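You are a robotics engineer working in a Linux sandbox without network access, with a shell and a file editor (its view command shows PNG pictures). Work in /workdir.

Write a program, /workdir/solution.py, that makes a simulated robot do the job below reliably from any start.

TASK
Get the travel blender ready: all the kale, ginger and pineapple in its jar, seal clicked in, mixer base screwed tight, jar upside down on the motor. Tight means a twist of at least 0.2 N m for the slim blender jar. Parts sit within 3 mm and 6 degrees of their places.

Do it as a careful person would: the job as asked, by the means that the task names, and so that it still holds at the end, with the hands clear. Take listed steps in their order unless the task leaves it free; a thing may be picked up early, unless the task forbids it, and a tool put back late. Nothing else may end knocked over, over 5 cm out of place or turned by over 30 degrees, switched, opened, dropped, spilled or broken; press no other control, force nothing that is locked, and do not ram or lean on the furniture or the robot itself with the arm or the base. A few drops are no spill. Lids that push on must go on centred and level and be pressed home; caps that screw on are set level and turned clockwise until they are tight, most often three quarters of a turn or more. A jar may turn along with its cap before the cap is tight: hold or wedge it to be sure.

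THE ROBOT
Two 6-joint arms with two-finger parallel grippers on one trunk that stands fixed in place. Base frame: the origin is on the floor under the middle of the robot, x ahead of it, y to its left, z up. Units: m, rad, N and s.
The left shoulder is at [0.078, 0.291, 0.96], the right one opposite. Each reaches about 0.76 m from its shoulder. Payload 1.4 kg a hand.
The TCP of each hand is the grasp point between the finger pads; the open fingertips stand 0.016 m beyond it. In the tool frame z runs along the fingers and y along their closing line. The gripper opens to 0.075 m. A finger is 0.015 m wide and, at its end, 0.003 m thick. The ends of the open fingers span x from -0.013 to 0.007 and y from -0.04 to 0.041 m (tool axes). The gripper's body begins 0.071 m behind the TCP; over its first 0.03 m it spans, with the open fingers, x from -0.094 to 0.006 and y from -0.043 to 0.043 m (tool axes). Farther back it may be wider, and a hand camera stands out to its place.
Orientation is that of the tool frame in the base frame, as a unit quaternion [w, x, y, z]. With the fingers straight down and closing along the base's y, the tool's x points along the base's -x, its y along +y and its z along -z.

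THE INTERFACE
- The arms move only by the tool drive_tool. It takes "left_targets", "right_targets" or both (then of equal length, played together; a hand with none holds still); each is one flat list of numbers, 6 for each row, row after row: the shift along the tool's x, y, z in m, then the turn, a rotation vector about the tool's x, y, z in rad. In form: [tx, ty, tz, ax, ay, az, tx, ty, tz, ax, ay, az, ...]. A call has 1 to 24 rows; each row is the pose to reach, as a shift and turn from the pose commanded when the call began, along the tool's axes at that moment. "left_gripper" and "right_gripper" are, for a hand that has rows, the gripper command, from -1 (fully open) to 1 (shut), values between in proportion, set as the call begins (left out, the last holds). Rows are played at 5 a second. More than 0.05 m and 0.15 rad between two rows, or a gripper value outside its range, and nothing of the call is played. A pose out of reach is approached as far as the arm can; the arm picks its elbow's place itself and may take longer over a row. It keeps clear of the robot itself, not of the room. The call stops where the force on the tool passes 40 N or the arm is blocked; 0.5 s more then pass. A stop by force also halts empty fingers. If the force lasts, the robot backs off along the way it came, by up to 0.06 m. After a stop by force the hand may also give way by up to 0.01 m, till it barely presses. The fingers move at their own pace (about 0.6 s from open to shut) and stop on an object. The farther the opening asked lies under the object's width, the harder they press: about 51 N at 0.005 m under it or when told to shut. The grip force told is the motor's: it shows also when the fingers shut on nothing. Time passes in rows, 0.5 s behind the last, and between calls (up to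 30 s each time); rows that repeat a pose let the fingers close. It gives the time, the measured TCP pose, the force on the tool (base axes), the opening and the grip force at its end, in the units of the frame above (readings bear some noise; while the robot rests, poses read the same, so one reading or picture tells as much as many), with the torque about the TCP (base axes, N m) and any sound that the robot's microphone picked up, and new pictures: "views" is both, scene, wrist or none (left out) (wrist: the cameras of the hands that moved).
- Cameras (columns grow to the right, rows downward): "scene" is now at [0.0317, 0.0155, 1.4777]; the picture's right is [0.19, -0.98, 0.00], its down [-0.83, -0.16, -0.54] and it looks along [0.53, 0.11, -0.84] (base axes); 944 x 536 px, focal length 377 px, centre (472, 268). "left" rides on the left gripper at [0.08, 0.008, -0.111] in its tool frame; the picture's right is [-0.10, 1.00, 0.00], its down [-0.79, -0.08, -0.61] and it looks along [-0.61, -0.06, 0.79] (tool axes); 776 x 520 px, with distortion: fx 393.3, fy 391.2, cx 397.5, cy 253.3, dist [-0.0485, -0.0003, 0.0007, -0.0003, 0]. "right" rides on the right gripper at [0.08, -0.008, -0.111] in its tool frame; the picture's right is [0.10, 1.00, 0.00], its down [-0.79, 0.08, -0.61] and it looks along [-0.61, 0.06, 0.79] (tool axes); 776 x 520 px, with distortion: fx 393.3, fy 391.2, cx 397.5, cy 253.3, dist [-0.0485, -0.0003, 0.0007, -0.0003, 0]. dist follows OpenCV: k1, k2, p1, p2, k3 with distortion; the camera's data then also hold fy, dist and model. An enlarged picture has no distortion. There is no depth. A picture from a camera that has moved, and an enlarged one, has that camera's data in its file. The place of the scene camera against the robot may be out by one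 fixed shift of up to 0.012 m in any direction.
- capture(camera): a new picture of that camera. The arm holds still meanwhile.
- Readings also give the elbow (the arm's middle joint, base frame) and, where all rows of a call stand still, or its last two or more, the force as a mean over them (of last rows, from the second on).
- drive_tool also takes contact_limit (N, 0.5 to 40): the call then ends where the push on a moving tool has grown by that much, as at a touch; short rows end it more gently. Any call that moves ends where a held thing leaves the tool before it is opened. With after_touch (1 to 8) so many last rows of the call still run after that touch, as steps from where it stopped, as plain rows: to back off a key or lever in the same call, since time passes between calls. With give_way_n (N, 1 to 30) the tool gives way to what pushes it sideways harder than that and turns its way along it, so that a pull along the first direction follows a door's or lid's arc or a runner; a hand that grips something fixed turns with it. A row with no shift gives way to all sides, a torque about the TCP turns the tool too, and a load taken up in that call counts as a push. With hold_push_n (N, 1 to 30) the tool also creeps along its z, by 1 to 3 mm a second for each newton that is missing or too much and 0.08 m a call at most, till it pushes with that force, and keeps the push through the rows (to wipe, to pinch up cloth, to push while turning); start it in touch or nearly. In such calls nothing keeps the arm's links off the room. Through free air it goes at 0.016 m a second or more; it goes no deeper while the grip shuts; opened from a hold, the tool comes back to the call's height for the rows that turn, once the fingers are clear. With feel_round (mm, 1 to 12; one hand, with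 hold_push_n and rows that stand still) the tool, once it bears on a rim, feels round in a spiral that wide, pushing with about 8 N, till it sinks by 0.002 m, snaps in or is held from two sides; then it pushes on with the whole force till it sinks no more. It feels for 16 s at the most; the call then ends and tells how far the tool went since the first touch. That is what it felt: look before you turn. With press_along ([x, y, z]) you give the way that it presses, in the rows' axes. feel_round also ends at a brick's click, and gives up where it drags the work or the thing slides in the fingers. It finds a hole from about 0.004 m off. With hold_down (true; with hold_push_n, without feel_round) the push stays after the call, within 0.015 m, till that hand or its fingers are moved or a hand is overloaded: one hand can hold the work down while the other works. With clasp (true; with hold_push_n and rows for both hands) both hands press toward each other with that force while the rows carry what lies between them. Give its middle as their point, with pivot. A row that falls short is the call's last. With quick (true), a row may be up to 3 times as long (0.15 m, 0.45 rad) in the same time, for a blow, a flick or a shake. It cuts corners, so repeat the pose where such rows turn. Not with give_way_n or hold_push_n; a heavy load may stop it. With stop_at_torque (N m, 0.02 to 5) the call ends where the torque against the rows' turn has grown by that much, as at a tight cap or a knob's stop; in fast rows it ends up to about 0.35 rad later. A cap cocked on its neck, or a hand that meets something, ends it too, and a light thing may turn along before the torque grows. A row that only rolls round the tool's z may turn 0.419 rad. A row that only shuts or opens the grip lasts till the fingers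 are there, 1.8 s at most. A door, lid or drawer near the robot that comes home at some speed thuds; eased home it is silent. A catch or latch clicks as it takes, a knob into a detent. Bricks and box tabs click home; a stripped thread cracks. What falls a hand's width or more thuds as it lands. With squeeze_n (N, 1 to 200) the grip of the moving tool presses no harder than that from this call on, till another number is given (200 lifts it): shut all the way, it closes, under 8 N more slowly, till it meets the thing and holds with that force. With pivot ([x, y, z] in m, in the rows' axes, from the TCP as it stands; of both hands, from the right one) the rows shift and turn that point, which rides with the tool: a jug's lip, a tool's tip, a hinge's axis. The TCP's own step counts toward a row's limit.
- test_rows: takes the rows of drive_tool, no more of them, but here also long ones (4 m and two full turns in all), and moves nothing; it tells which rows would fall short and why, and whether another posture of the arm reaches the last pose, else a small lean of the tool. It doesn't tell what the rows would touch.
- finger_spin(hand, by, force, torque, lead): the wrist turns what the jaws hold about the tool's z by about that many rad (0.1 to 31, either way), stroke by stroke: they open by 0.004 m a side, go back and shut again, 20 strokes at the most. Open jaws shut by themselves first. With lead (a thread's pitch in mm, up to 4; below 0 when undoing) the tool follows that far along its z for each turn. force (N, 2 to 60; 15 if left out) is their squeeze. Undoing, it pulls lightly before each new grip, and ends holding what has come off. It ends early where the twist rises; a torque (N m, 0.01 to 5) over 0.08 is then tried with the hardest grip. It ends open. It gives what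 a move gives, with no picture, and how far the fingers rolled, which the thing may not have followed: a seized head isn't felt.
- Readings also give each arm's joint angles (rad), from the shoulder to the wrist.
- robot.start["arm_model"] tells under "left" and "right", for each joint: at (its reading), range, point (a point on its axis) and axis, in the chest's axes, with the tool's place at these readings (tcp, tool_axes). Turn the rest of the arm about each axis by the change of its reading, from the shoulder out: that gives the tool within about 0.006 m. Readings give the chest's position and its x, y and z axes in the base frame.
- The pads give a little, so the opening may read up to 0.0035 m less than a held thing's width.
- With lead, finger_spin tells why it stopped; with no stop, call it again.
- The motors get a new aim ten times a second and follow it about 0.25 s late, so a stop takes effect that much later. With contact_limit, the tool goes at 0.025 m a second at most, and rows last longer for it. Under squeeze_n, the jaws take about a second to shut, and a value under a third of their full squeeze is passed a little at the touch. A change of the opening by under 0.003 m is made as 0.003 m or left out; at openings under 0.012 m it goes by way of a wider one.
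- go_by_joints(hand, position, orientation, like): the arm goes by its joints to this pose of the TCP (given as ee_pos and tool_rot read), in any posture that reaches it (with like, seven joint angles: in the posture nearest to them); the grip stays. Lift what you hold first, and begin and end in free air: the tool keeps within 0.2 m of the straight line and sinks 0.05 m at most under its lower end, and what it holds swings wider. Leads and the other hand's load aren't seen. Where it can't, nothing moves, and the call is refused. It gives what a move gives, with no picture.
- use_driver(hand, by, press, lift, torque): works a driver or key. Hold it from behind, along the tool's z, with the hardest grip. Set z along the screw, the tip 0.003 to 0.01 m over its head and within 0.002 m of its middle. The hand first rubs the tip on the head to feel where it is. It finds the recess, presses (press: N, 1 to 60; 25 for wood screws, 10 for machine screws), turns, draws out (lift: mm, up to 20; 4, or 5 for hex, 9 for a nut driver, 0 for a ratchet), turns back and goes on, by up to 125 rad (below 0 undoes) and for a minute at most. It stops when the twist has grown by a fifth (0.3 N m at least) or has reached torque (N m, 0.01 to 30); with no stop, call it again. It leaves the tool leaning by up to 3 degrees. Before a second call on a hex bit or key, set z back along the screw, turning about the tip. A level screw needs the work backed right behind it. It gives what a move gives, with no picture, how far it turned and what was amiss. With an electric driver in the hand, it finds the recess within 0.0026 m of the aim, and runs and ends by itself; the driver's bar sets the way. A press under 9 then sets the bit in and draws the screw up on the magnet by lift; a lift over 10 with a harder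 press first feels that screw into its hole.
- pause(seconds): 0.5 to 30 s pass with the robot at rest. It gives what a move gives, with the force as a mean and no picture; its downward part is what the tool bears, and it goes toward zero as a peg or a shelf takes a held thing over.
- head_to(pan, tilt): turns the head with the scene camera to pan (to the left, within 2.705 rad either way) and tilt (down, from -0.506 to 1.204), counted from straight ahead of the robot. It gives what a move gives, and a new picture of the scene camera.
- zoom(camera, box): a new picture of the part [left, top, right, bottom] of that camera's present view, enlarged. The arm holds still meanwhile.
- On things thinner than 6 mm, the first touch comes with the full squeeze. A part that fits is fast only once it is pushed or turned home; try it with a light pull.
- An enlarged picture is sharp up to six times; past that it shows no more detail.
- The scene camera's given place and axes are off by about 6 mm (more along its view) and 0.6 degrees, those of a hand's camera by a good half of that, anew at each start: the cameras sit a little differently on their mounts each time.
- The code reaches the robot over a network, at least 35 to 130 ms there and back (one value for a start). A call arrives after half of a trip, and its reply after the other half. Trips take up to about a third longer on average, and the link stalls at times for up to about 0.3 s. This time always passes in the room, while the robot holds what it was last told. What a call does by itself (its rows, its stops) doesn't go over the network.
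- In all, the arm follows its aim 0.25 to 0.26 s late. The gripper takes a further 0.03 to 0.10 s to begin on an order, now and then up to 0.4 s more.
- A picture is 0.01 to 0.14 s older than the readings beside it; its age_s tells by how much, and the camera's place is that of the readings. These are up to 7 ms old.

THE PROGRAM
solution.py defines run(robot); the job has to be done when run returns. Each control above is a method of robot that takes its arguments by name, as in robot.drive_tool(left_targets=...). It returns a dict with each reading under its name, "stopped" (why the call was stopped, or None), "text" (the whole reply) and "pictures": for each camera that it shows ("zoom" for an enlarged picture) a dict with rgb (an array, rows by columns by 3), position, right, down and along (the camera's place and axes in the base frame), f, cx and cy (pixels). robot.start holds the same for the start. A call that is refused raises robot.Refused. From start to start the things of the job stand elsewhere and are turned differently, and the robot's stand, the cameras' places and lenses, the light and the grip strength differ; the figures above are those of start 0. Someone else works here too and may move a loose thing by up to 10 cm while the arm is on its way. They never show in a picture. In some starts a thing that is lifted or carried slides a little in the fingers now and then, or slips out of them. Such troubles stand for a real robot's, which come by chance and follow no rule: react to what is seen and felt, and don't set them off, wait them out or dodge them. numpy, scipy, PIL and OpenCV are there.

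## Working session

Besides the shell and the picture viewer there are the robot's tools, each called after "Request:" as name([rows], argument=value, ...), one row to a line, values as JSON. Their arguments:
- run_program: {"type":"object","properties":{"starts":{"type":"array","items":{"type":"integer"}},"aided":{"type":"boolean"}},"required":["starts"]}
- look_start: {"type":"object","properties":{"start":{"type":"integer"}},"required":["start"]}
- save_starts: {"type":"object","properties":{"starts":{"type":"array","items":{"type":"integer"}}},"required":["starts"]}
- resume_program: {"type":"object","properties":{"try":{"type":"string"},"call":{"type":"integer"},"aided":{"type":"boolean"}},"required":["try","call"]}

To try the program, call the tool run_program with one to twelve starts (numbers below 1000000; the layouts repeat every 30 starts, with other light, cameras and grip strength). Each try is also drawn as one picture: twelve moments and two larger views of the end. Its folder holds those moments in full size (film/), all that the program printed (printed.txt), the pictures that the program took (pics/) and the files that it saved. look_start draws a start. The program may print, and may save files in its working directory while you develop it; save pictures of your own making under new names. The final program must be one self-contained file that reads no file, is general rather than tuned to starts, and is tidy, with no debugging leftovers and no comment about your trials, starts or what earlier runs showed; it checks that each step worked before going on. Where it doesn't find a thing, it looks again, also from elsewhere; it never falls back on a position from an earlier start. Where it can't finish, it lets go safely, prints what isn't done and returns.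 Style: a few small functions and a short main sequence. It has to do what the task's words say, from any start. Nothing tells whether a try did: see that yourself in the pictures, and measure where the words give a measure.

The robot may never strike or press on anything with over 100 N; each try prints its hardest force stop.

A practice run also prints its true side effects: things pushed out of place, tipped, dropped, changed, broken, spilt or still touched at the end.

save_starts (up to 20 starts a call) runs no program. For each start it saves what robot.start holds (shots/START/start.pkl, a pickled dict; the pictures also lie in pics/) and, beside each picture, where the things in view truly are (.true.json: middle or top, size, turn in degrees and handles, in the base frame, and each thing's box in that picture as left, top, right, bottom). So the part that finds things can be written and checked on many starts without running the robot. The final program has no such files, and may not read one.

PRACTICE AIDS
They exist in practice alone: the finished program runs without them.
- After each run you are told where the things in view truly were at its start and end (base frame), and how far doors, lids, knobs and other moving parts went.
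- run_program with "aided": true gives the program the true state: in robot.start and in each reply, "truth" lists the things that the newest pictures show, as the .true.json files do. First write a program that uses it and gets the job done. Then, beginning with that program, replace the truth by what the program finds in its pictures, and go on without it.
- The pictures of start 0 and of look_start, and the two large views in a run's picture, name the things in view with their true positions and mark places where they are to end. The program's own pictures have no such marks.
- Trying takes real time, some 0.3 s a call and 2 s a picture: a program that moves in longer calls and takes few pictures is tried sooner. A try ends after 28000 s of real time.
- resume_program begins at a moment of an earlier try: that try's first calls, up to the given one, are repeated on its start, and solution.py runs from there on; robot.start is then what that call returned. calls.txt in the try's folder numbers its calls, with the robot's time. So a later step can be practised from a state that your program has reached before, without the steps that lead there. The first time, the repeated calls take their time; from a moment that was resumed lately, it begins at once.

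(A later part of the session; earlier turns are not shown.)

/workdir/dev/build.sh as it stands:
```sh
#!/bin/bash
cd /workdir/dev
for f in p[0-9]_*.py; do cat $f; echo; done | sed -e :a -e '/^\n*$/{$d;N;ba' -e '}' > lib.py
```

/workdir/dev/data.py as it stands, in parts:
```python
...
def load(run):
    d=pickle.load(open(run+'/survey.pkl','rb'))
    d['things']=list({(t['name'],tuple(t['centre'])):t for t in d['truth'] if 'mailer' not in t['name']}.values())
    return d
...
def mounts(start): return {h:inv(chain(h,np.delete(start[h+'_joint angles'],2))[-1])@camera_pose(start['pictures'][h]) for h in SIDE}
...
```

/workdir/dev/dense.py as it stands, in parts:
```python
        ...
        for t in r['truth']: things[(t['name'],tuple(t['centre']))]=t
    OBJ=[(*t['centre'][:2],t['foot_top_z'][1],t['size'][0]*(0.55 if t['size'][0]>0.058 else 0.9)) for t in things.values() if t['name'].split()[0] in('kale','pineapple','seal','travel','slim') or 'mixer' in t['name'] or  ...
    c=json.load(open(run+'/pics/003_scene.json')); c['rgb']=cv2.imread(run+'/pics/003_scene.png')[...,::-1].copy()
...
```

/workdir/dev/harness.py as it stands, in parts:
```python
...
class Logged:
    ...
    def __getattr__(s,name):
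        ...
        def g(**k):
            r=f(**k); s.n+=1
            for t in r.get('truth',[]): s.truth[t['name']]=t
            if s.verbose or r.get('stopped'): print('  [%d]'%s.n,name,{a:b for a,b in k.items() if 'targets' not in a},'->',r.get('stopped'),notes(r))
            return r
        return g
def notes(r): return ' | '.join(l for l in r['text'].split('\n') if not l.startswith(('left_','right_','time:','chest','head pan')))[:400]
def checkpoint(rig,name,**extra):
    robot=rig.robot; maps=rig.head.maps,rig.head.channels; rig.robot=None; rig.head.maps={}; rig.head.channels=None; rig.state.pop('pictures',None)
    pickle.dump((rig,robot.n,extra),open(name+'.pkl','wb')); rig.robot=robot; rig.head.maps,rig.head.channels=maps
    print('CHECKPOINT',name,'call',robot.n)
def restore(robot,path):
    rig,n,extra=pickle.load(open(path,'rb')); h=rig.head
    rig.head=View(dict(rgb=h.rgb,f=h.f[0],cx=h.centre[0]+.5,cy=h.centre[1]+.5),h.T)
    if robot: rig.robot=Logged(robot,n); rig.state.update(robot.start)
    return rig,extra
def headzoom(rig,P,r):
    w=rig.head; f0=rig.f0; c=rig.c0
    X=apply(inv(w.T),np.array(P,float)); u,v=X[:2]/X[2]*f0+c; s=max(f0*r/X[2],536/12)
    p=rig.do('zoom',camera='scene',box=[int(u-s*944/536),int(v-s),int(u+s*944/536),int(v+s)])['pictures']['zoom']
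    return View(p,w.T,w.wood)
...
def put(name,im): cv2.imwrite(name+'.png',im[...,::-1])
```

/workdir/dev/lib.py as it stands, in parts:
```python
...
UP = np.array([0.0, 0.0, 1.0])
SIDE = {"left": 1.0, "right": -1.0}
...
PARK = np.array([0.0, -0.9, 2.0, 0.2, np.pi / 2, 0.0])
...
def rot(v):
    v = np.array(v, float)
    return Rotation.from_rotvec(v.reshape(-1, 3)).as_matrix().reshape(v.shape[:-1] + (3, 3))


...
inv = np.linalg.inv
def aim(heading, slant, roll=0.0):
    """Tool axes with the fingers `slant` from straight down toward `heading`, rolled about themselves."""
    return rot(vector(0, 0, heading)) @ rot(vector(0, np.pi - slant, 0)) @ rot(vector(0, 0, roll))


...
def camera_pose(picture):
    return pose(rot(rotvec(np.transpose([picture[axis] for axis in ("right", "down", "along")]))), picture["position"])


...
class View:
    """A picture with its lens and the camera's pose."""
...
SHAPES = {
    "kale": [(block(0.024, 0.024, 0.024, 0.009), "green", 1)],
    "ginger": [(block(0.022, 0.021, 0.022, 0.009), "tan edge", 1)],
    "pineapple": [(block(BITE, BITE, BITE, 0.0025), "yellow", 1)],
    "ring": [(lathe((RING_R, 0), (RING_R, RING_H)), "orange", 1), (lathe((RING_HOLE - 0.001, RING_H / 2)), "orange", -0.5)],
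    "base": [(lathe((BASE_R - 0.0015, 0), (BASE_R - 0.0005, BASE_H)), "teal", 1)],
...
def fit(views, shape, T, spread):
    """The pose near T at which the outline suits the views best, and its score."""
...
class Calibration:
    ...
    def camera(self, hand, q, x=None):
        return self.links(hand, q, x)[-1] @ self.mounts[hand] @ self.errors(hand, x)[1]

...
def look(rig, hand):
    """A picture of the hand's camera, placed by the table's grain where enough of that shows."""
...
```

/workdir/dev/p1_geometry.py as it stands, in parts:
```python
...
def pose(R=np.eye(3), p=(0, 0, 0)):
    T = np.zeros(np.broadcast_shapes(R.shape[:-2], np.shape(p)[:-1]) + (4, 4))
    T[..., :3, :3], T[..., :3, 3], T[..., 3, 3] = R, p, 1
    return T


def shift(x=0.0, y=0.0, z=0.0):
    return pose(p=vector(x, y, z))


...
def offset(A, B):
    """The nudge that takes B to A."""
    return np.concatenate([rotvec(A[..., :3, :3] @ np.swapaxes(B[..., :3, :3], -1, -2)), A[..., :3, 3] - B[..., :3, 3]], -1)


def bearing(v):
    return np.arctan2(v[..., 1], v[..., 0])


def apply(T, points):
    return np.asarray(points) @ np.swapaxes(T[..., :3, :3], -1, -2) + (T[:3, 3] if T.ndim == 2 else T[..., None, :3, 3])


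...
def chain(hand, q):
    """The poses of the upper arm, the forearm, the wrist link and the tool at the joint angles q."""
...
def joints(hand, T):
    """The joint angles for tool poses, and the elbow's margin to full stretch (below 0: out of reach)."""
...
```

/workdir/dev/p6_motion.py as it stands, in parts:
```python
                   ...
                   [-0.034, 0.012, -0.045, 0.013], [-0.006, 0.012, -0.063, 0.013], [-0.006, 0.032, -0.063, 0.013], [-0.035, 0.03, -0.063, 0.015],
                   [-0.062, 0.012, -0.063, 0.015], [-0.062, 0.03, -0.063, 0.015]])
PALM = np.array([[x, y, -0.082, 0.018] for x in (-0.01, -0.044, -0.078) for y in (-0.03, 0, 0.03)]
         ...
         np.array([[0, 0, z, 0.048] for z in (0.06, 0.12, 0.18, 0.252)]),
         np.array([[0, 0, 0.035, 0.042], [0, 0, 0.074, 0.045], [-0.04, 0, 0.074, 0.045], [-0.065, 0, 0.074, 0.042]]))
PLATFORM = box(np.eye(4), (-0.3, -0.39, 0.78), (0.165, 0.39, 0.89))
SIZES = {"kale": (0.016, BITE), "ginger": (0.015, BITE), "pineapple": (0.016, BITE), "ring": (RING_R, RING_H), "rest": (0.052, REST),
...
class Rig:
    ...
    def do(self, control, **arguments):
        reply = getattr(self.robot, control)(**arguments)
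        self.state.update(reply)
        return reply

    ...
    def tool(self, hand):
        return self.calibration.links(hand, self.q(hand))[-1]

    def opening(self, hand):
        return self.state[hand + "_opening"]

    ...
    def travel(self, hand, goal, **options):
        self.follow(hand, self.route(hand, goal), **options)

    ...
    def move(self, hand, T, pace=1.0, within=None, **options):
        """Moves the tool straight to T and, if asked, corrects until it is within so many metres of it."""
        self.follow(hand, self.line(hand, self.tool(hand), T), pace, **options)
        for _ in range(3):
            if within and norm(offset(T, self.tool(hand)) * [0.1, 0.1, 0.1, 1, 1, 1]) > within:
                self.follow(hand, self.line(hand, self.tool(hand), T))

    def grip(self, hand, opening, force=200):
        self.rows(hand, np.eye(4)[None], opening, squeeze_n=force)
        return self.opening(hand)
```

View /workdir/pics/m.png

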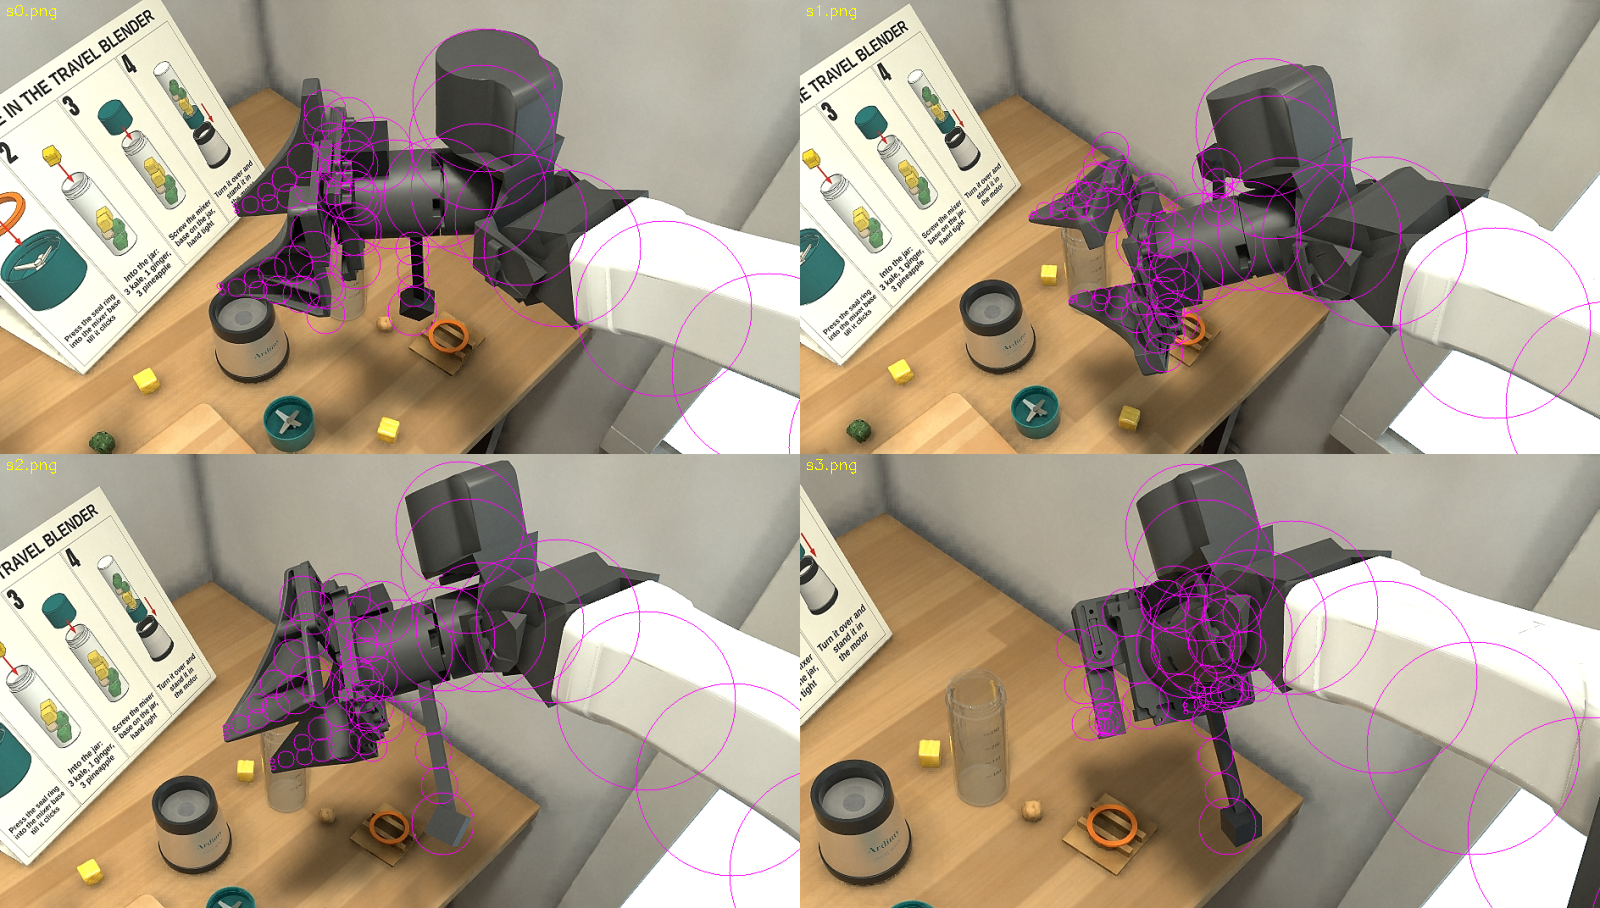

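View /workdir/pics/m2.png

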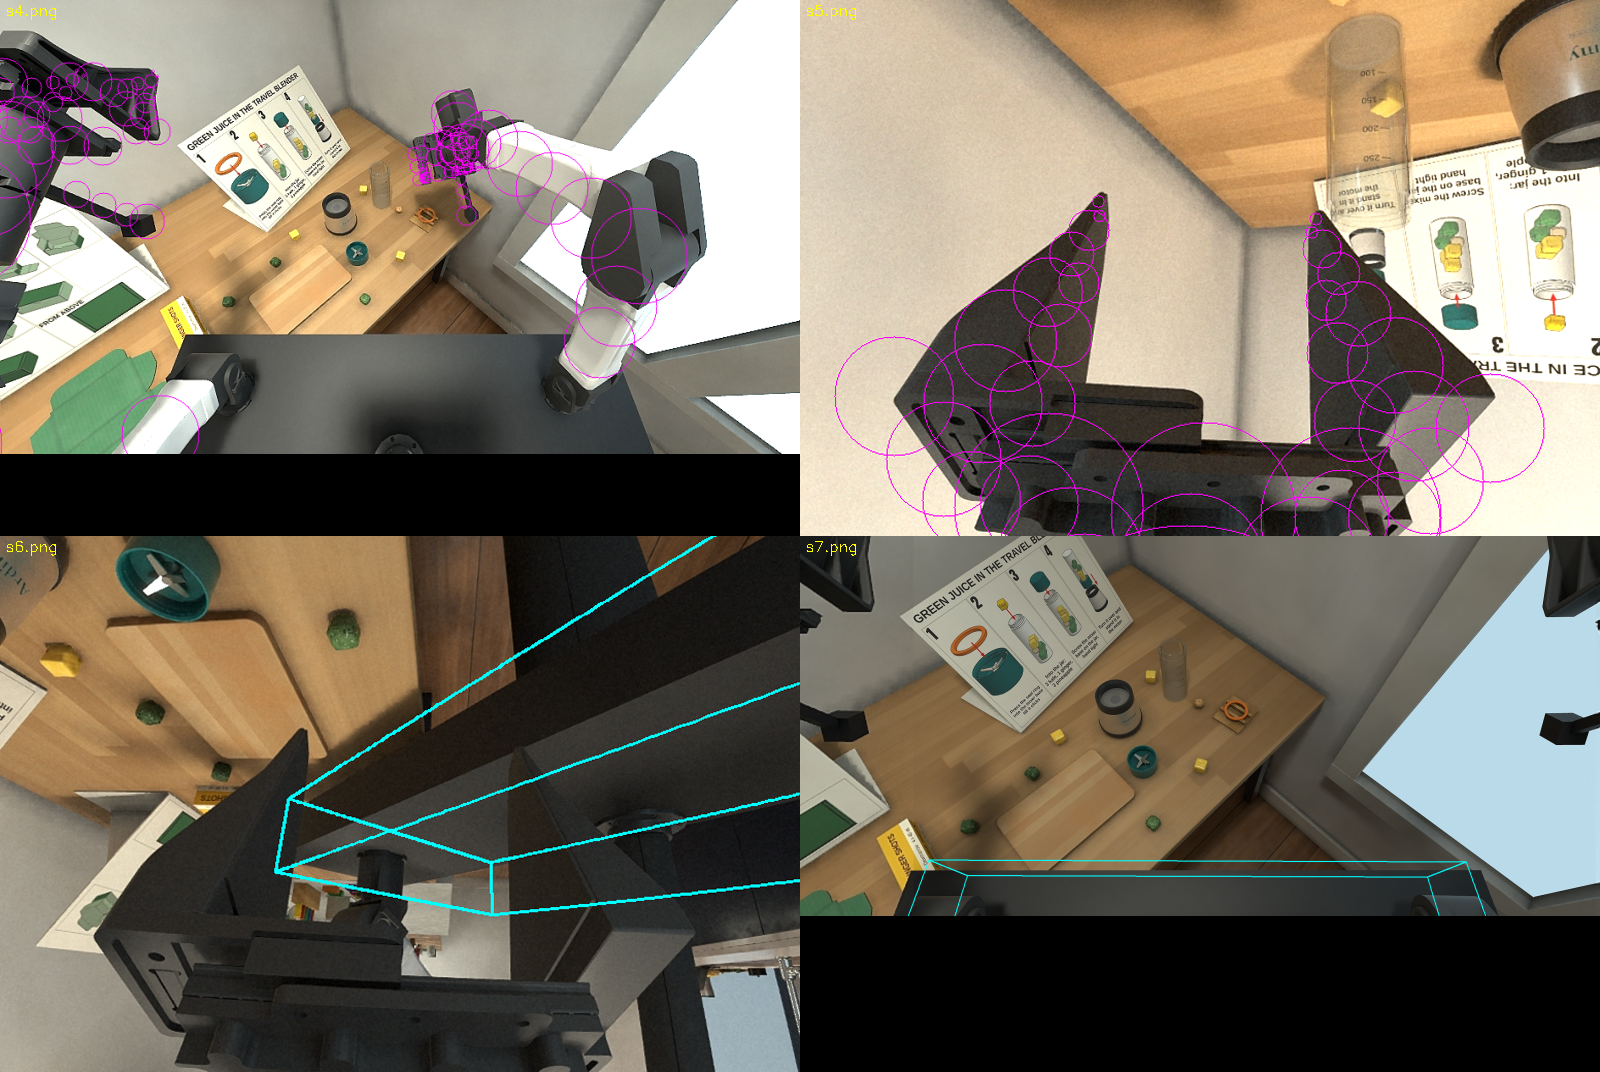

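```bash
cd /workdir/dev; cat data.py; cat > t_plat.py <<'E'
from harness import *
rig,_=restore(None,'../runs/012_start62/cal.pkl'); v=pickle.load(open('../runs/012_start62/v6.pkl','rb'))
def ray(v,uv):
    n=cv2.undistortPoints((np.array(uv,float)[None,None]-v.centre)/v.f,np.eye(3),v.dist)[0,0]; return v.T[:3,:3]@np.r_[n,1]
h=rig.head; k=h.rgb.shape[1]/800; k2=776/800
rh=ray(h,(400*k,(871-536)*k))
for uv in [(799,652),(450,790)]:
    rw=ray(v,(uv[0]*k2,(uv[1]-536)*k2))
    s=np.linalg.solve(np.array([rh[[0,2]],-rw[[0,2]]]).T,(v.T[:3,3]-h.T[:3,3])[[0,2]]); P=h.T[:3,3]+s[0]*rh; print('top',P)
for uv in [(745,538),(450,697)]:
    rw=ray(v,(uv[0]*k2,(uv[1]-536)*k2)); print('bottom',v.T[:3,3]+rw*(P[0]-v.T[0,3])/rw[0])
for u in (110,683):
    r=ray(h,(u*k,(871-536)*k)); print(h.T[:3,3]+r*(P[2]-h.T[2,3])/r[2])
E
python3 t_plat.py
```

```text
import pickle,glob,sys,time
from lib import *
np.set_printoptions(precision=3,suppress=True,linewidth=200)
RUNS=sorted(glob.glob('/workdir/runs/011_start*'))
def load(run):
    d=pickle.load(open(run+'/survey.pkl','rb'))
    d['things']=list({(t['name'],tuple(t['centre'])):t for t in d['truth'] if 'mailer' not in t['name']}.values())
    return d
def save(name,ims,cols=None,labels=None):
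    ims=[np.clip(i,0,255).astype(np.uint8) for i in ims]; ims=[np.dstack([i]*3) if i.ndim==2 else i for i in ims]
    H=max(i.shape[0] for i in ims); W=max(i.shape[1] for i in ims); cols=cols or len(ims)
    out=np.zeros((H*-(-len(ims)//cols),W*cols,3),np.uint8)
    for k,i in enumerate(ims):
        i=np.ascontiguousarray(i)
        if labels: cv2.putText(i,str(labels[k]),(3,14),0,0.5,(255,0,255),1)
        out[k//cols*H:k//cols*H+i.shape[0],k%cols*W:k%cols*W+i.shape[1]]=i
    cv2.imwrite('/workdir/pics/%s.png'%name,out[...,::-1])
def draw(v,im,kind,T,col=(255,0,255),shape=None):
    for cloud,_,_ in shape or SHAPES[kind]:
        P=apply(T,outline(cloud,apply(inv(T),v.T[:3,3]),60)[0])
        for p in v.project(P): cv2.circle(im,tuple(np.int32(np.clip(p,-999,9999)*16)),8,col,-1,cv2.LINE_AA,4)
def drawbox(v,im,b,col=(0,255,255)):
    T=inv(b[0]); C=np.mgrid[-1:2:2,-1:2:2,-1:2:2].reshape(3,-1).T*b[1]
    for i in range(8):
        for j in range(i):
            if bin(i^j).count('1')==1:
                P=apply(T,np.linspace(C[i],C[j],200)); P=P[(P-v.T[:3,3])@v.T[:3,2]>0.1]
                if len(P): cv2.polylines(im,[np.int32(v.project(P))],False,col,2)
def mounts(start): return {h:inv(chain(h,np.delete(start[h+'_joint angles'],2))[-1])@camera_pose(start['pictures'][h]) for h in SIDE}
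KEY={'kale':'kale','ginger':'nub','pineapple':'pineapple','ring':'seal','base':'mixer','jar':'jar','motor':'motor'}
def crop(v,kind,T,size=260,shape=None,name=None,r=None):
    import copy
    sh=shape or SHAPES[kind]; uv=v.project(apply(T,np.concatenate([c for c,_,_ in sh]))); c=(uv.min(0)+uv.max(0))/2; r=r or (uv.max(0)-uv.min(0)).max()*0.56+6; k=size/2/r
    src=v.rgb if name is None else np.dstack([np.clip(np.nan_to_num(v.map(name))*(170 if name not in('haze',) else 40)+(0 if name!='haze' else 50),0,255).astype(np.uint8)]*3)
    M=np.c_[k*np.eye(2),size/2-k*c]; im=np.clip(cv2.warpAffine(src,M,(size,size),flags=cv2.INTER_CUBIC)*1.5,0,255).astype(np.uint8)
    w=copy.copy(v); w.f=v.f*k; w.centre=v.centre*k+M[:,2]; draw(w,im,kind,T,shape=sh); return im
def calibrated(run):
    d=load(run); cal,Ts=pickle.load(open(run+'/cal.pkl','rb')); head=View(stitch([d['wide']]+d['tiles']),cal.head())
    return d,cal,head,[View(p,cal.matched_camera(h,*m) if m else cal.camera(h,q),head.wood) for (h,q,p),(_,_,m) in zip(d['views'],Ts)]
top [ 0.1566 -0.0017  0.8692]
top [ 0.1569 -0.0017  0.8675]
bottom [ 0.1569 -0.1597  0.7859]
bottom [0.1569 0.0689 0.7706]
[0.1556 0.4277 0.8675]
[ 0.1583 -0.4265  0.8675]
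```

```bash
cd /workdir/dev; python3 - <<'E'
s=open('p6_motion.py').read()
s=s.replace("[-0.062, 0.012, -0.063, 0.015], [-0.062, 0.03, -0.063, 0.015]])","[-0.056, 0.012, -0.061, 0.014], [-0.056, 0.03, -0.063, 0.014], [-0.078, 0.008, -0.065, 0.013], [-0.078, 0.028, -0.065, 0.013]])")
s=s.replace("[-0.065, 0, 0.074, 0.042]","[-0.075, 0, 0.074, 0.043]")
s=s.replace("(-0.3, -0.39, 0.78), (0.165, 0.39, 0.89)","(-0.3, -0.43, 0.76), (0.162, 0.43, 0.875)")
open('p6_motion.py','w').write(s)
E
./build.sh; cat >> harness.py <<'E'
def thing(rig,kind): return [t for t in rig.things if t.kind==kind][0]
def wristzoom(rig,hand,P,r):
    T=rig.calibration.camera(hand,rig.q(hand)); X=apply(inv(T),np.array(P,float)); u,v=X[:2]/X[2]*392+(397,253); s=max(392*r/X[2],44)
    u=np.clip(u,s*1.5,776-s*1.5); v=np.clip(v,s,520-s)
    p=rig.do('zoom',camera=hand,box=[int(u-s*1.49),int(v-s),int(u+s*1.49),int(v+s)])['pictures']['zoom']
    N=chain(hand,rig.q(hand))[-1]@rig.calibration.mounts[hand]
    return View(p,T@inv(N)@camera_pose(p),rig.wood[hand])
SHOTS=[]
def shot(v,label='',gain=1.4,w=520):
    im=v if isinstance(v,np.ndarray) else v.rgb
    im=cv2.resize(np.clip(im*gain,0,255).astype(np.uint8),(w,int(w*im.shape[0]/im.shape[1])),interpolation=cv2.INTER_AREA); im=np.pad(im,((0,max(0,int(w*0.675)-im.shape[0])),(0,0),(0,0)))[:int(w*0.675)]
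    cv2.putText(im,'%d %s'%(len(SHOTS),label),(4,16),0,0.55,(255,0,255),2); SHOTS.append(im)
    ims=SHOTS+[0*im]*(-len(SHOTS)%3)
    for k in range(0,len(ims),12): put('sheet%d'%(k//12),np.vstack([np.hstack(ims[i:i+3]) for i in range(k,min(k+12,len(ims)),3)]))
def tell(rig,*names):
    for n in names:
        for k,t in rig.robot.truth.items():
            if n in k: print('    truth',k,t['centre'],t['size'],'yaw',t['yaw'],'tilt',t['tilt'],t['foot_top_z'])
def status(rig,hand,label=''):
    s=rig.state; T=rig.tool(hand)
    print(label,'[%d] t=%.0f'%(rig.robot.n,s['time']),hand,T[:3,3].round(4),'open',s[hand+'_opening'],'ff',s[hand+'_finger_force'],'F',s[hand+'_force'],'M',s[hand+'_wrist_torque'])
def heading_to(hand,p): return bearing(np.array(p)-[0.06,0.3*SIDE[hand],0])
E
cat > ../solution.py <<'E'
import sys; sys.path.insert(0,'/workdir/dev')
from harness import *
def run(robot):
    rig,_=restore(robot,'/workdir/runs/012_start62/cal.pkl'); rig.robot.verbose=True
    ring,base=thing(rig,'ring'),thing(rig,'base'); h='right'
    R=aim(heading_to(h,ring.at),0.45)
    G=pose(R,ring.at+[0,0,0.0005])@shift(z=-0.0145)
    q,m=rig.calibration.joints(h,G@shift(z=-0.06)); print(m,rig.calibration.joints(h,G)[1])
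    rig.travel(h,q); v=look(rig,h); s,T=fit([v,rig.head],SHAPES['ring'],ring.T,[0,0,0,.002,.002,.001]); print(s,T[:3,3],ring.at); ring.T=T
    shot(wristzoom(rig,h,ring.at,0.05),'pre')
    G=pose(R,ring.at+[0,0,0.000])@shift(z=-0.0145)
    rig.grip(h,0.064); rig.move(h,G@shift(z=-0.008),0.5,0.001); rig.move(h,G,0.3,0.0007); status(rig,h,'at ring')
    shot(wristzoom(rig,h,ring.at,0.04),'at')
    rig.grip(h,0,3); status(rig,h,'shut'); shot(wristzoom(rig,h,ring.at,0.04),'shut 3N'); tell(rig,'seal')
    held=inv(rig.tool(h))@ring.T
    rig.move(h,shift(z=0.05)@G,0.5); status(rig,h,'up'); P=(rig.tool(h)@held)[:3,3]
    shot(wristzoom(rig,h,P,0.04),'up'); shot(headzoom(rig,P,0.04),'up'); tell(rig,'seal')
    checkpoint(rig,'ring',held=held)
    R=aim(heading_to(h,base.at),0.45); G=pose(R,base.at+[0,0,0.037])@shift(z=-0.0145)
    rig.move(h,shift(z=0.03)@G,0.5,0.002); v=look(rig,h); shot(v,'over')
    rig.move(h,shift(z=0.004)@G,0.3,0.0007); rig.move(h,G,0.3,0.0007); status(rig,h,'at base'); shot(wristzoom(rig,h,base.at+0.036*UP,0.04),'at base'); tell(rig,'seal','mixer')
    rig.grip(h,0.066); shot(wristzoom(rig,h,base.at+0.036*UP,0.04),'released'); tell(rig,'seal','mixer')
    rig.move(h,G@shift(z=-0.07),0.5); shot(wristzoom(rig,h,base.at+0.03*UP,0.04),'back'); rig.travel(h,PARK); shot(headzoom(rig,base.at+0.02*UP,0.04),'end'); tell(rig,'seal','mixer')
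    checkpoint(rig,'dropped')
E
```

```text
(no output)
```

Request:
resume_program(try="012_start62", call=44, aided=true)

```text
start 62: the program crashed; ended at 98 s after 15 calls; force stops 0; side effects: none; picture: runs/013_start62/film.png
truly, at the start (base frame, m): small mixer base middle [0.399, 0.115, 0.758], turned 58.0 degrees; pineapple cube middle [0.462, 0.303, 0.752], turned -144.0 degrees; pineapple cube middle [0.395, -0.006, 0.752], turned 71.0 degrees; pineapple cube middle [0.634, 0.114, 0.752], turned 177.0 degrees; ginger nub middle [0.555, -0.002, 0.751], turned 91.0 degrees; kale wad middle [0.264, 0.431, 0.752], turned -174.0 degrees; kale wad middle [0.272, 0.086, 0.752], turned 51.0 degrees; kale wad middle [0.376, 0.338, 0.752], turned -30.0 degrees; seal ring middle [0.532, -0.086, 0.757], turned -38.0 degrees; slim blender jar middle [0.597, 0.055, 0.817], turned 122.0 degrees; small chopping board middle [0.304, 0.255, 0.746], turned -45.0 degrees; travel blender motor middle [0.513, 0.173, 0.791], turned -45.0 degrees; drying rest middle [0.532, -0.086, 0.747], turned -38.0 degrees
truly, at the end (base frame, m): small mixer base middle [0.399, 0.115, 0.758], turned 58.0 degrees; pineapple cube middle [0.462, 0.303, 0.752], turned -144.0 degrees; pineapple cube middle [0.395, -0.006, 0.752], turned 71.0 degrees; pineapple cube middle [0.634, 0.114, 0.752], turned 177.0 degrees; ginger nub middle [0.555, -0.002, 0.751], turned 91.0 degrees; kale wad middle [0.264, 0.431, 0.752], turned -174.0 degrees; kale wad middle [0.272, 0.086, 0.752], turned 51.0 degrees; kale wad middle [0.376, 0.338, 0.752], turned -30.0 degrees; seal ring middle [0.534, -0.085, 0.757], turned -27.0 degrees; slim blender jar middle [0.597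, 0.055, 0.817], turned 122.0 degrees; drying rest middle [0.53, -0.084, 0.747], turned -45.0 degrees; travel blender motor middle [0.513, 0.173, 0.791], turned -45.0 degrees; small chopping board middle [0.304, 0.255, 0.746], turned -45.0 degrees
truly, parts that move: green mailer right back ear turns from 90 (shut) to 0 (open) degrees: 0 at the start, 0 to 0 on the way, 0 at the end
4]
  [49] drive_tool {} -> None right joints allow a turn about the tool's z of: [2.094, -2.094]
  [50] drive_tool {} -> None right joints allow a turn about the tool's z of: [2.094, -2.094]
  [51] drive_tool {} -> None right joints allow a turn about the tool's z of: [2.094, -2.094]
  [52] drive_tool {} -> None right joints allow a turn about the tool's z of: [2.094, -2.094]
  [53] drive_tool {} -> None right joints allow a turn about the tool's z of: [2.094, -2.094]
  [54] drive_tool {} -> None right joints allow a turn about the tool's z of: [2.094, -2.094]
  [55] drive_tool {} -> None right joints allow a turn about the tool's z of: [2.094, -2.094]
at ring [55] t=94 right [ 0.5199 -0.087   0.768 ] open 0.064 ff 0.0 F [2.5, 1.4, -1.0] M [0.02, -0.05, 0.01]
  [56] zoom {'camera': 'right', 'box': [243, 102, 559, 314]} -> None 2.40 times; it has an f, cx and cy of its own
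  [57] drive_tool {'squeeze_n': 3, 'right_gripper': 1.0} -> None right joints allow a turn about the tool's z of: [2.094, -2.094]
shut [57] t=97 right [ 0.5202 -0.0863  0.7691] open 0.0346 ff 3.4 F [2.0, 1.3, 1.2] M [0.0, 0.01, 0.03]
  [58] zoom {'camera': 'right', 'box': [242, 99, 559, 311]} -> None 2.40 times; it has an f, cx and cy of its own
    truth seal ring [0.536, -0.084, 0.757] [0.054, 0.052, 0.004] yaw -27.0 tilt 0 [0.755, 0.759]
  [59] drive_tool {} -> stopped in row 3 (right hand): the held thing left the tool; the commanded pose is now the measured one right joints allow a turn about the tool's z of: [2.094, -2.094] | stopped in row 3 (right hand): the held thing left the tool; the commanded pose is now the measured one
Traceback (most recent call last):
  File "solution.py", line 16, in run
    rig.move(h,shift(z=0.05)@G,0.5); status(rig,h,'up'); P=(rig.tool(h)@held)[:3,3]
    ~~~~~~~~^^^^^^^^^^^^^^^^^^^^^^^
  File "/workdir/dev/lib.py", line 688, in move
    self.follow(hand, self.line(hand, self.tool(hand), T), pace, **options)
    ~~~~~~~~~~~^^^^^^^^^^^^^^^^^^^^^^^^^^^^^^^^^^^^^^^^^^^^^^^^^^^^^^^^^^^^
  File "/workdir/dev/lib.py", line 673, in follow
    raise Failed(f"the {hand} arm was stopped: {reply['stopped']}")
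lib.Failed: the right arm was stopped: stopped in row 3 (right hand): the held thing left the tool; the commanded pose is now the measured one
```

View /workdir/runs/013_start62/sheet0.png

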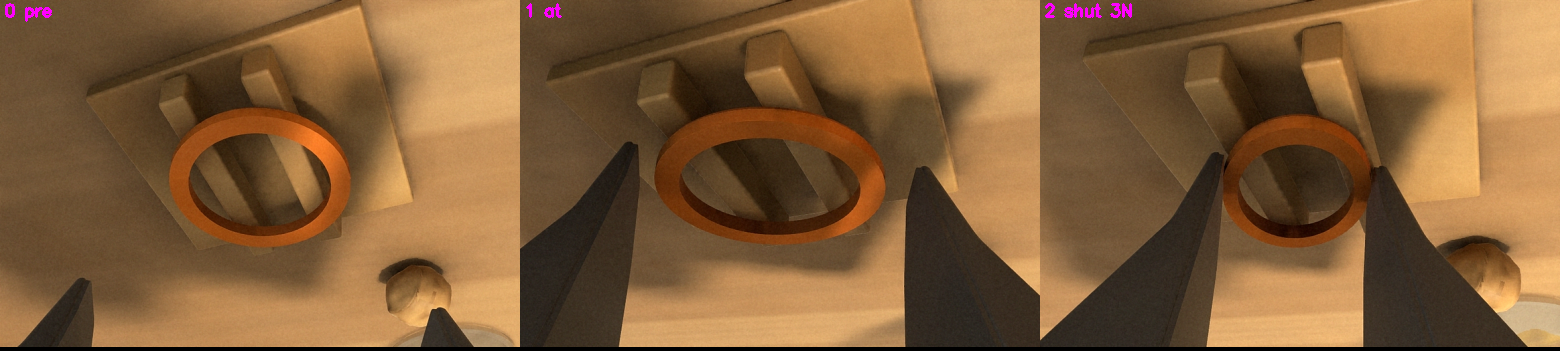

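```bash
cd /workdir; head -8 runs/013_start62/printed.txt | cut -c1-200; tail -16 runs/013_start62/calls.txt | cut -c1-250
```

```text
1.0690160768113388 1.1495683410175261
  [45] drive_tool {} -> None right joints allow a turn about the tool's z of: [2.094, -2.094]
  [46] capture {'camera': 'right'} -> None taken
0.8487165 [ 0.525  -0.0832  0.7551] [ 0.5251 -0.0831  0.755 ]
  [47] zoom {'camera': 'right', 'box': [249, 27, 547, 227]} -> None 2.51 times; it has an f, cx and cy of its own
  [48] drive_tool {'squeeze_n': 200, 'right_gripper': -0.7066666666666668} -> None right joints allow a turn about the tool's z of: [2.094, -2.094]
  [49] drive_tool {} -> None right joints allow a turn about the tool's z of: [2.094, -2.094]
  [50] drive_tool {} -> None right joints allow a turn about the tool's z of: [2.094, -2.094]
44 81.5 s drive_tool
45 85.9 s drive_tool
46 86.0 s capture
47 87.2 s zoom
48 88.3 s drive_tool
49 89.5 s drive_tool
50 90.3 s drive_tool
51 91.1 s drive_tool
52 91.9 s drive_tool
53 92.7 s drive_tool
54 93.5 s drive_tool
55 94.3 s drive_tool
56 94.4 s zoom
57 97.1 s drive_tool
58 97.1 s zoom
59 98.4 s drive_tool
```

```bash
cd /workdir/dev; python3 - <<'E'
s=open('harness.py').read()
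s=s.replace("if not l.startswith(('left_','right_','time:','chest','head pan')))","if not l.startswith(('left_','right_','time:','chest','head pan','left joints allow','right joints allow','taken')) and 'of its own' not in l)")
s=s.replace("if s.verbose or r.get('stopped'):","if notes(r) or r.get('stopped'):")
open('harness.py','w').write(s)
s=open('../solution.py').read()
s=s.replace("G=pose(R,ring.at+[0,0,0.000])@shift(z=-0.0145)","G=pose(R,ring.at+[0,0,0.000])@shift(z=-0.0115)")
s=s.replace("rig.grip(h,0,3)","rig.grip(h,0.043,4)").replace("base.at+[0,0,0.037])@shift(z=-0.0145)","base.at+[0,0,0.037])@shift(z=-0.0115)")
s=s.replace("    rig.grip(h,0.066);","    rig.move(h,shift(z=-0.006)@G,0.3); status(rig,h,'in base'); shot(wristzoom(rig,h,base.at+0.036*UP,0.04),'in base'); tell(rig,'seal','mixer')\n    rig.grip(h,0.052);")
open('../solution.py','w').write(s)
E
```

```text
(no output)
```

Request:
resume_program(try="012_start62", call=44, aided=true)

```text
start 62: the program ran to its end; ended at 125 s after 37 calls; force stops 0; side effects: tb base is still touched; picture: runs/014_start62/film.png
truly, at the start (base frame, m): small mixer base middle [0.399, 0.115, 0.758], turned 58.0 degrees; pineapple cube middle [0.462, 0.303, 0.752], turned -144.0 degrees; pineapple cube middle [0.395, -0.006, 0.752], turned 71.0 degrees; pineapple cube middle [0.634, 0.114, 0.752], turned 177.0 degrees; ginger nub middle [0.555, -0.002, 0.751], turned 91.0 degrees; kale wad middle [0.264, 0.431, 0.752], turned -174.0 degrees; kale wad middle [0.272, 0.086, 0.752], turned 51.0 degrees; kale wad middle [0.376, 0.338, 0.752], turned -30.0 degrees; seal ring middle [0.532, -0.086, 0.757], turned -38.0 degrees; slim blender jar middle [0.597, 0.055, 0.817],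 turned 122.0 degrees; small chopping board middle [0.304, 0.255, 0.746], turned -45.0 degrees; travel blender motor middle [0.513, 0.173, 0.791], turned -45.0 degrees; drying rest middle [0.532, -0.086, 0.747], turned -38.0 degrees
truly, at the end (base frame, m): small mixer base middle [0.323, -0.299, 1.309], turned 36.0 degrees; pineapple cube middle [0.462, 0.303, 0.752], turned -144.0 degrees; pineapple cube middle [0.395, -0.006, 0.752], turned 71.0 degrees; pineapple cube middle [0.634, 0.114, 0.752], turned 177.0 degrees; ginger nub middle [0.555, -0.002, 0.751], turned 91.0 degrees; kale wad middle [0.264, 0.431, 0.752], turned -174.0 degrees; kale wad middle [0.272, 0.086, 0.752], turned 51.0 degrees; kale wad middle [0.376, 0.338, 0.752], turned -30.0 degrees; seal ring middle [0.535, -0.084, 0.757], turned -49.0 degrees; slim blender jar middle [0.597, 0.055, 0.817], turned 122.0 degrees
1.0690160768113388 1.1495683410175261
0.8440363 [ 0.5251 -0.0831  0.755 ] [ 0.5251 -0.0831  0.755 ]
at ring [56] t=95 right [ 0.5209 -0.0844  0.7658] open 0.064 ff 0.1 F [0.7, -0.7, 1.5] M [0.01, 0.03, 0.01]
shut [58] t=98 right [ 0.5207 -0.0847  0.7651] open 0.0429 ff 1.1 F [2.0, 1.4, 0.9] M [-0.01, 0.02, 0.01]
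    truth seal ring [0.533, -0.085, 0.757] [0.054, 0.052, 0.004] yaw -45.0 tilt 0 [0.755, 0.759]
up [60] t=99 right [ 0.5213 -0.0849  0.8143] open 0.0426 ff 0.2 F [0.8, -0.4, -0.9] M [0.04, -0.03, 0.02]
    truth seal ring [0.535, -0.084, 0.757] [0.054, 0.052, 0.004] yaw -49.0 tilt 0 [0.755, 0.759]
CHECKPOINT ring call 62
at base [72] t=111 right [0.3906 0.1118 0.7874] open 0.0426 ff 0.0 F [0.1, 0.5, 1.5] M [-0.03, 0.01, 0.01]
    truth seal ring [0.535, -0.084, 0.757] [0.054, 0.052, 0.004] yaw -49.0 tilt 0 [0.755, 0.759]
    truth small mixer base [0.399, 0.115, 0.758] [0.06, 0.06, 0.036] yaw 58.0 tilt 0 [0.74, 0.776]
in base [74] t=112 right [0.3902 0.1129 0.782 ] open 0.0426 ff 0.1 F [1.0, 2.1, 0.5] M [0.0, 0.01, 0.02]
    truth seal ring [0.535, -0.084, 0.757] [0.054, 0.052, 0.004] yaw -49.0 tilt 0 [0.755, 0.759]
    truth small mixer base [0.399, 0.114, 0.758] [0.06, 0.06, 0.036] yaw 58.0 tilt 0 [0.74, 0.776]
    truth seal ring [0.535, -0.084, 0.757] [0.054, 0.052, 0.004] yaw -49.0 tilt 0 [0.755, 0.759]
    truth small mixer base [0.399, 0.114, 0.758] [0.06, 0.06, 0.036] yaw 58.0 tilt 0 [0.74, 0.776]
    truth seal ring [0.535, -0.084, 0.757] [0.054, 0.052, 0.004] yaw -49.0 tilt 0 [0.755, 0.759]
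    truth small mixer base [0.323, -0.299, 1.309] [0.06, 0.06, 0.036] yaw 36.0 tilt 79 [1.272, 1.345]
CHECKPOINT dropped call 81
```

View /workdir/runs/014_start62/sheet0.png

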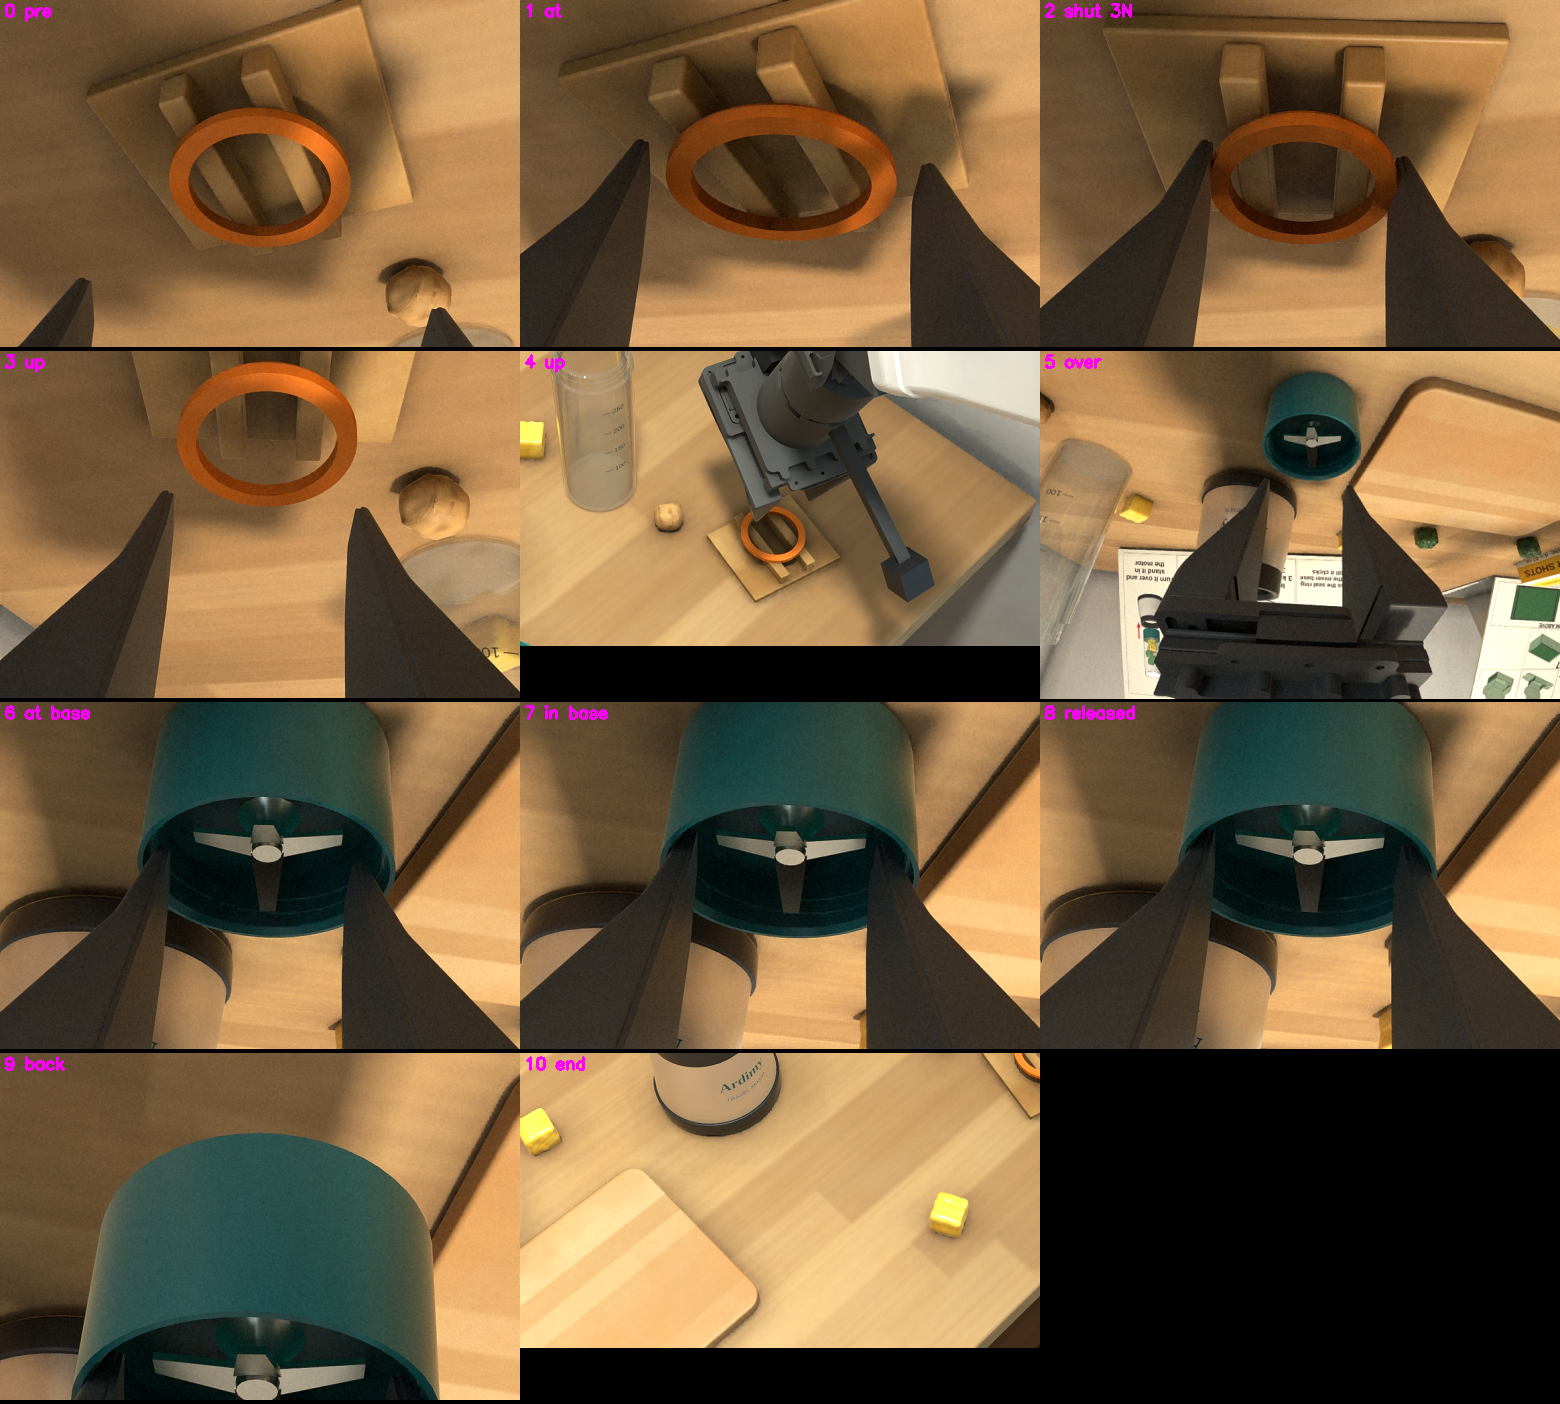

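```bash
cd /workdir; cat > solution.py <<'E'
import sys; sys.path.insert(0,'/workdir/dev')
from harness import *
def run(robot):
    rig,_=restore(robot,'/workdir/runs/012_start62/cal.pkl')
    ring,base=thing(rig,'ring'),thing(rig,'base'); h='right'
    R=aim(heading_to(h,ring.at),0.45)
    G=pose(R,ring.at+[0,0,0.000])@shift(y=0.0232,z=-0.014)
    q,m=rig.calibration.joints(h,G@shift(z=-0.06))
    rig.travel(h,q,opening=0.018); v=look(rig,h)
    rig.move(h,G@shift(z=-0.008),0.5,0.001); rig.move(h,G,0.3,0.0007); status(rig,h,'at ring')
    shot(wristzoom(rig,h,ring.at,0.04),'at')
    rig.grip(h,0,12); status(rig,h,'shut'); shot(wristzoom(rig,h,ring.at,0.04),'shut'); tell(rig,'seal')
    held=inv(rig.tool(h))@ring.T
    rig.move(h,shift(z=0.05)@G,0.5); status(rig,h,'up'); P=(rig.tool(h)@held)[:3,3]
    v=wristzoom(rig,h,P,0.04); s,T=fit([v],SHAPES['ring'],rig.tool(h)@held,[.06,.06,0,.002,.002,.002]); print(s,offset(T,rig.tool(h)@held)); held=inv(rig.tool(h))@T
    shot(v,'up'); tell(rig,'seal')
    checkpoint(rig,'ring',held=held)
    Rb=aim(heading_to(h,base.at),0.45); Rr=Rb@held[:3,:3]; a=np.cross(Rr[:,2],UP); Rr=rot(a)@Rr
    G=pose(rot(Rb[:,2]*[1,1,0]/np.sin(.45)*-0.1)@Rr,base.at+[0,0,0.035])@inv(held); print('tip',apply(G,[0,0,0.016]),(G@held)[:3,2])
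    rig.move(h,shift(z=0.03)@G,0.5,0.002); v=look(rig,h)
    rig.move(h,shift(z=0.008)@G,0.3,0.0007); shot(wristzoom(rig,h,base.at+0.036*UP,0.04),'over base'); tell(rig,'seal','mixer')
    rig.move(h,G,0.3,0.0007); status(rig,h,'at base'); shot(wristzoom(rig,h,base.at+0.036*UP,0.04),'at base'); tell(rig,'seal','mixer')
    rig.grip(h,0.013); shot(wristzoom(rig,h,base.at+0.036*UP,0.04),'released'); tell(rig,'seal','mixer')
    rig.move(h,shift(z=0.05)@G,0.5); shot(wristzoom(rig,h,base.at+0.03*UP,0.04),'back'); rig.travel(h,PARK); shot(headzoom(rig,base.at+0.02*UP,0.04),'end'); tell(rig,'seal','mixer')
    checkpoint(rig,'dropped')
E
```

```text
(no output)
```

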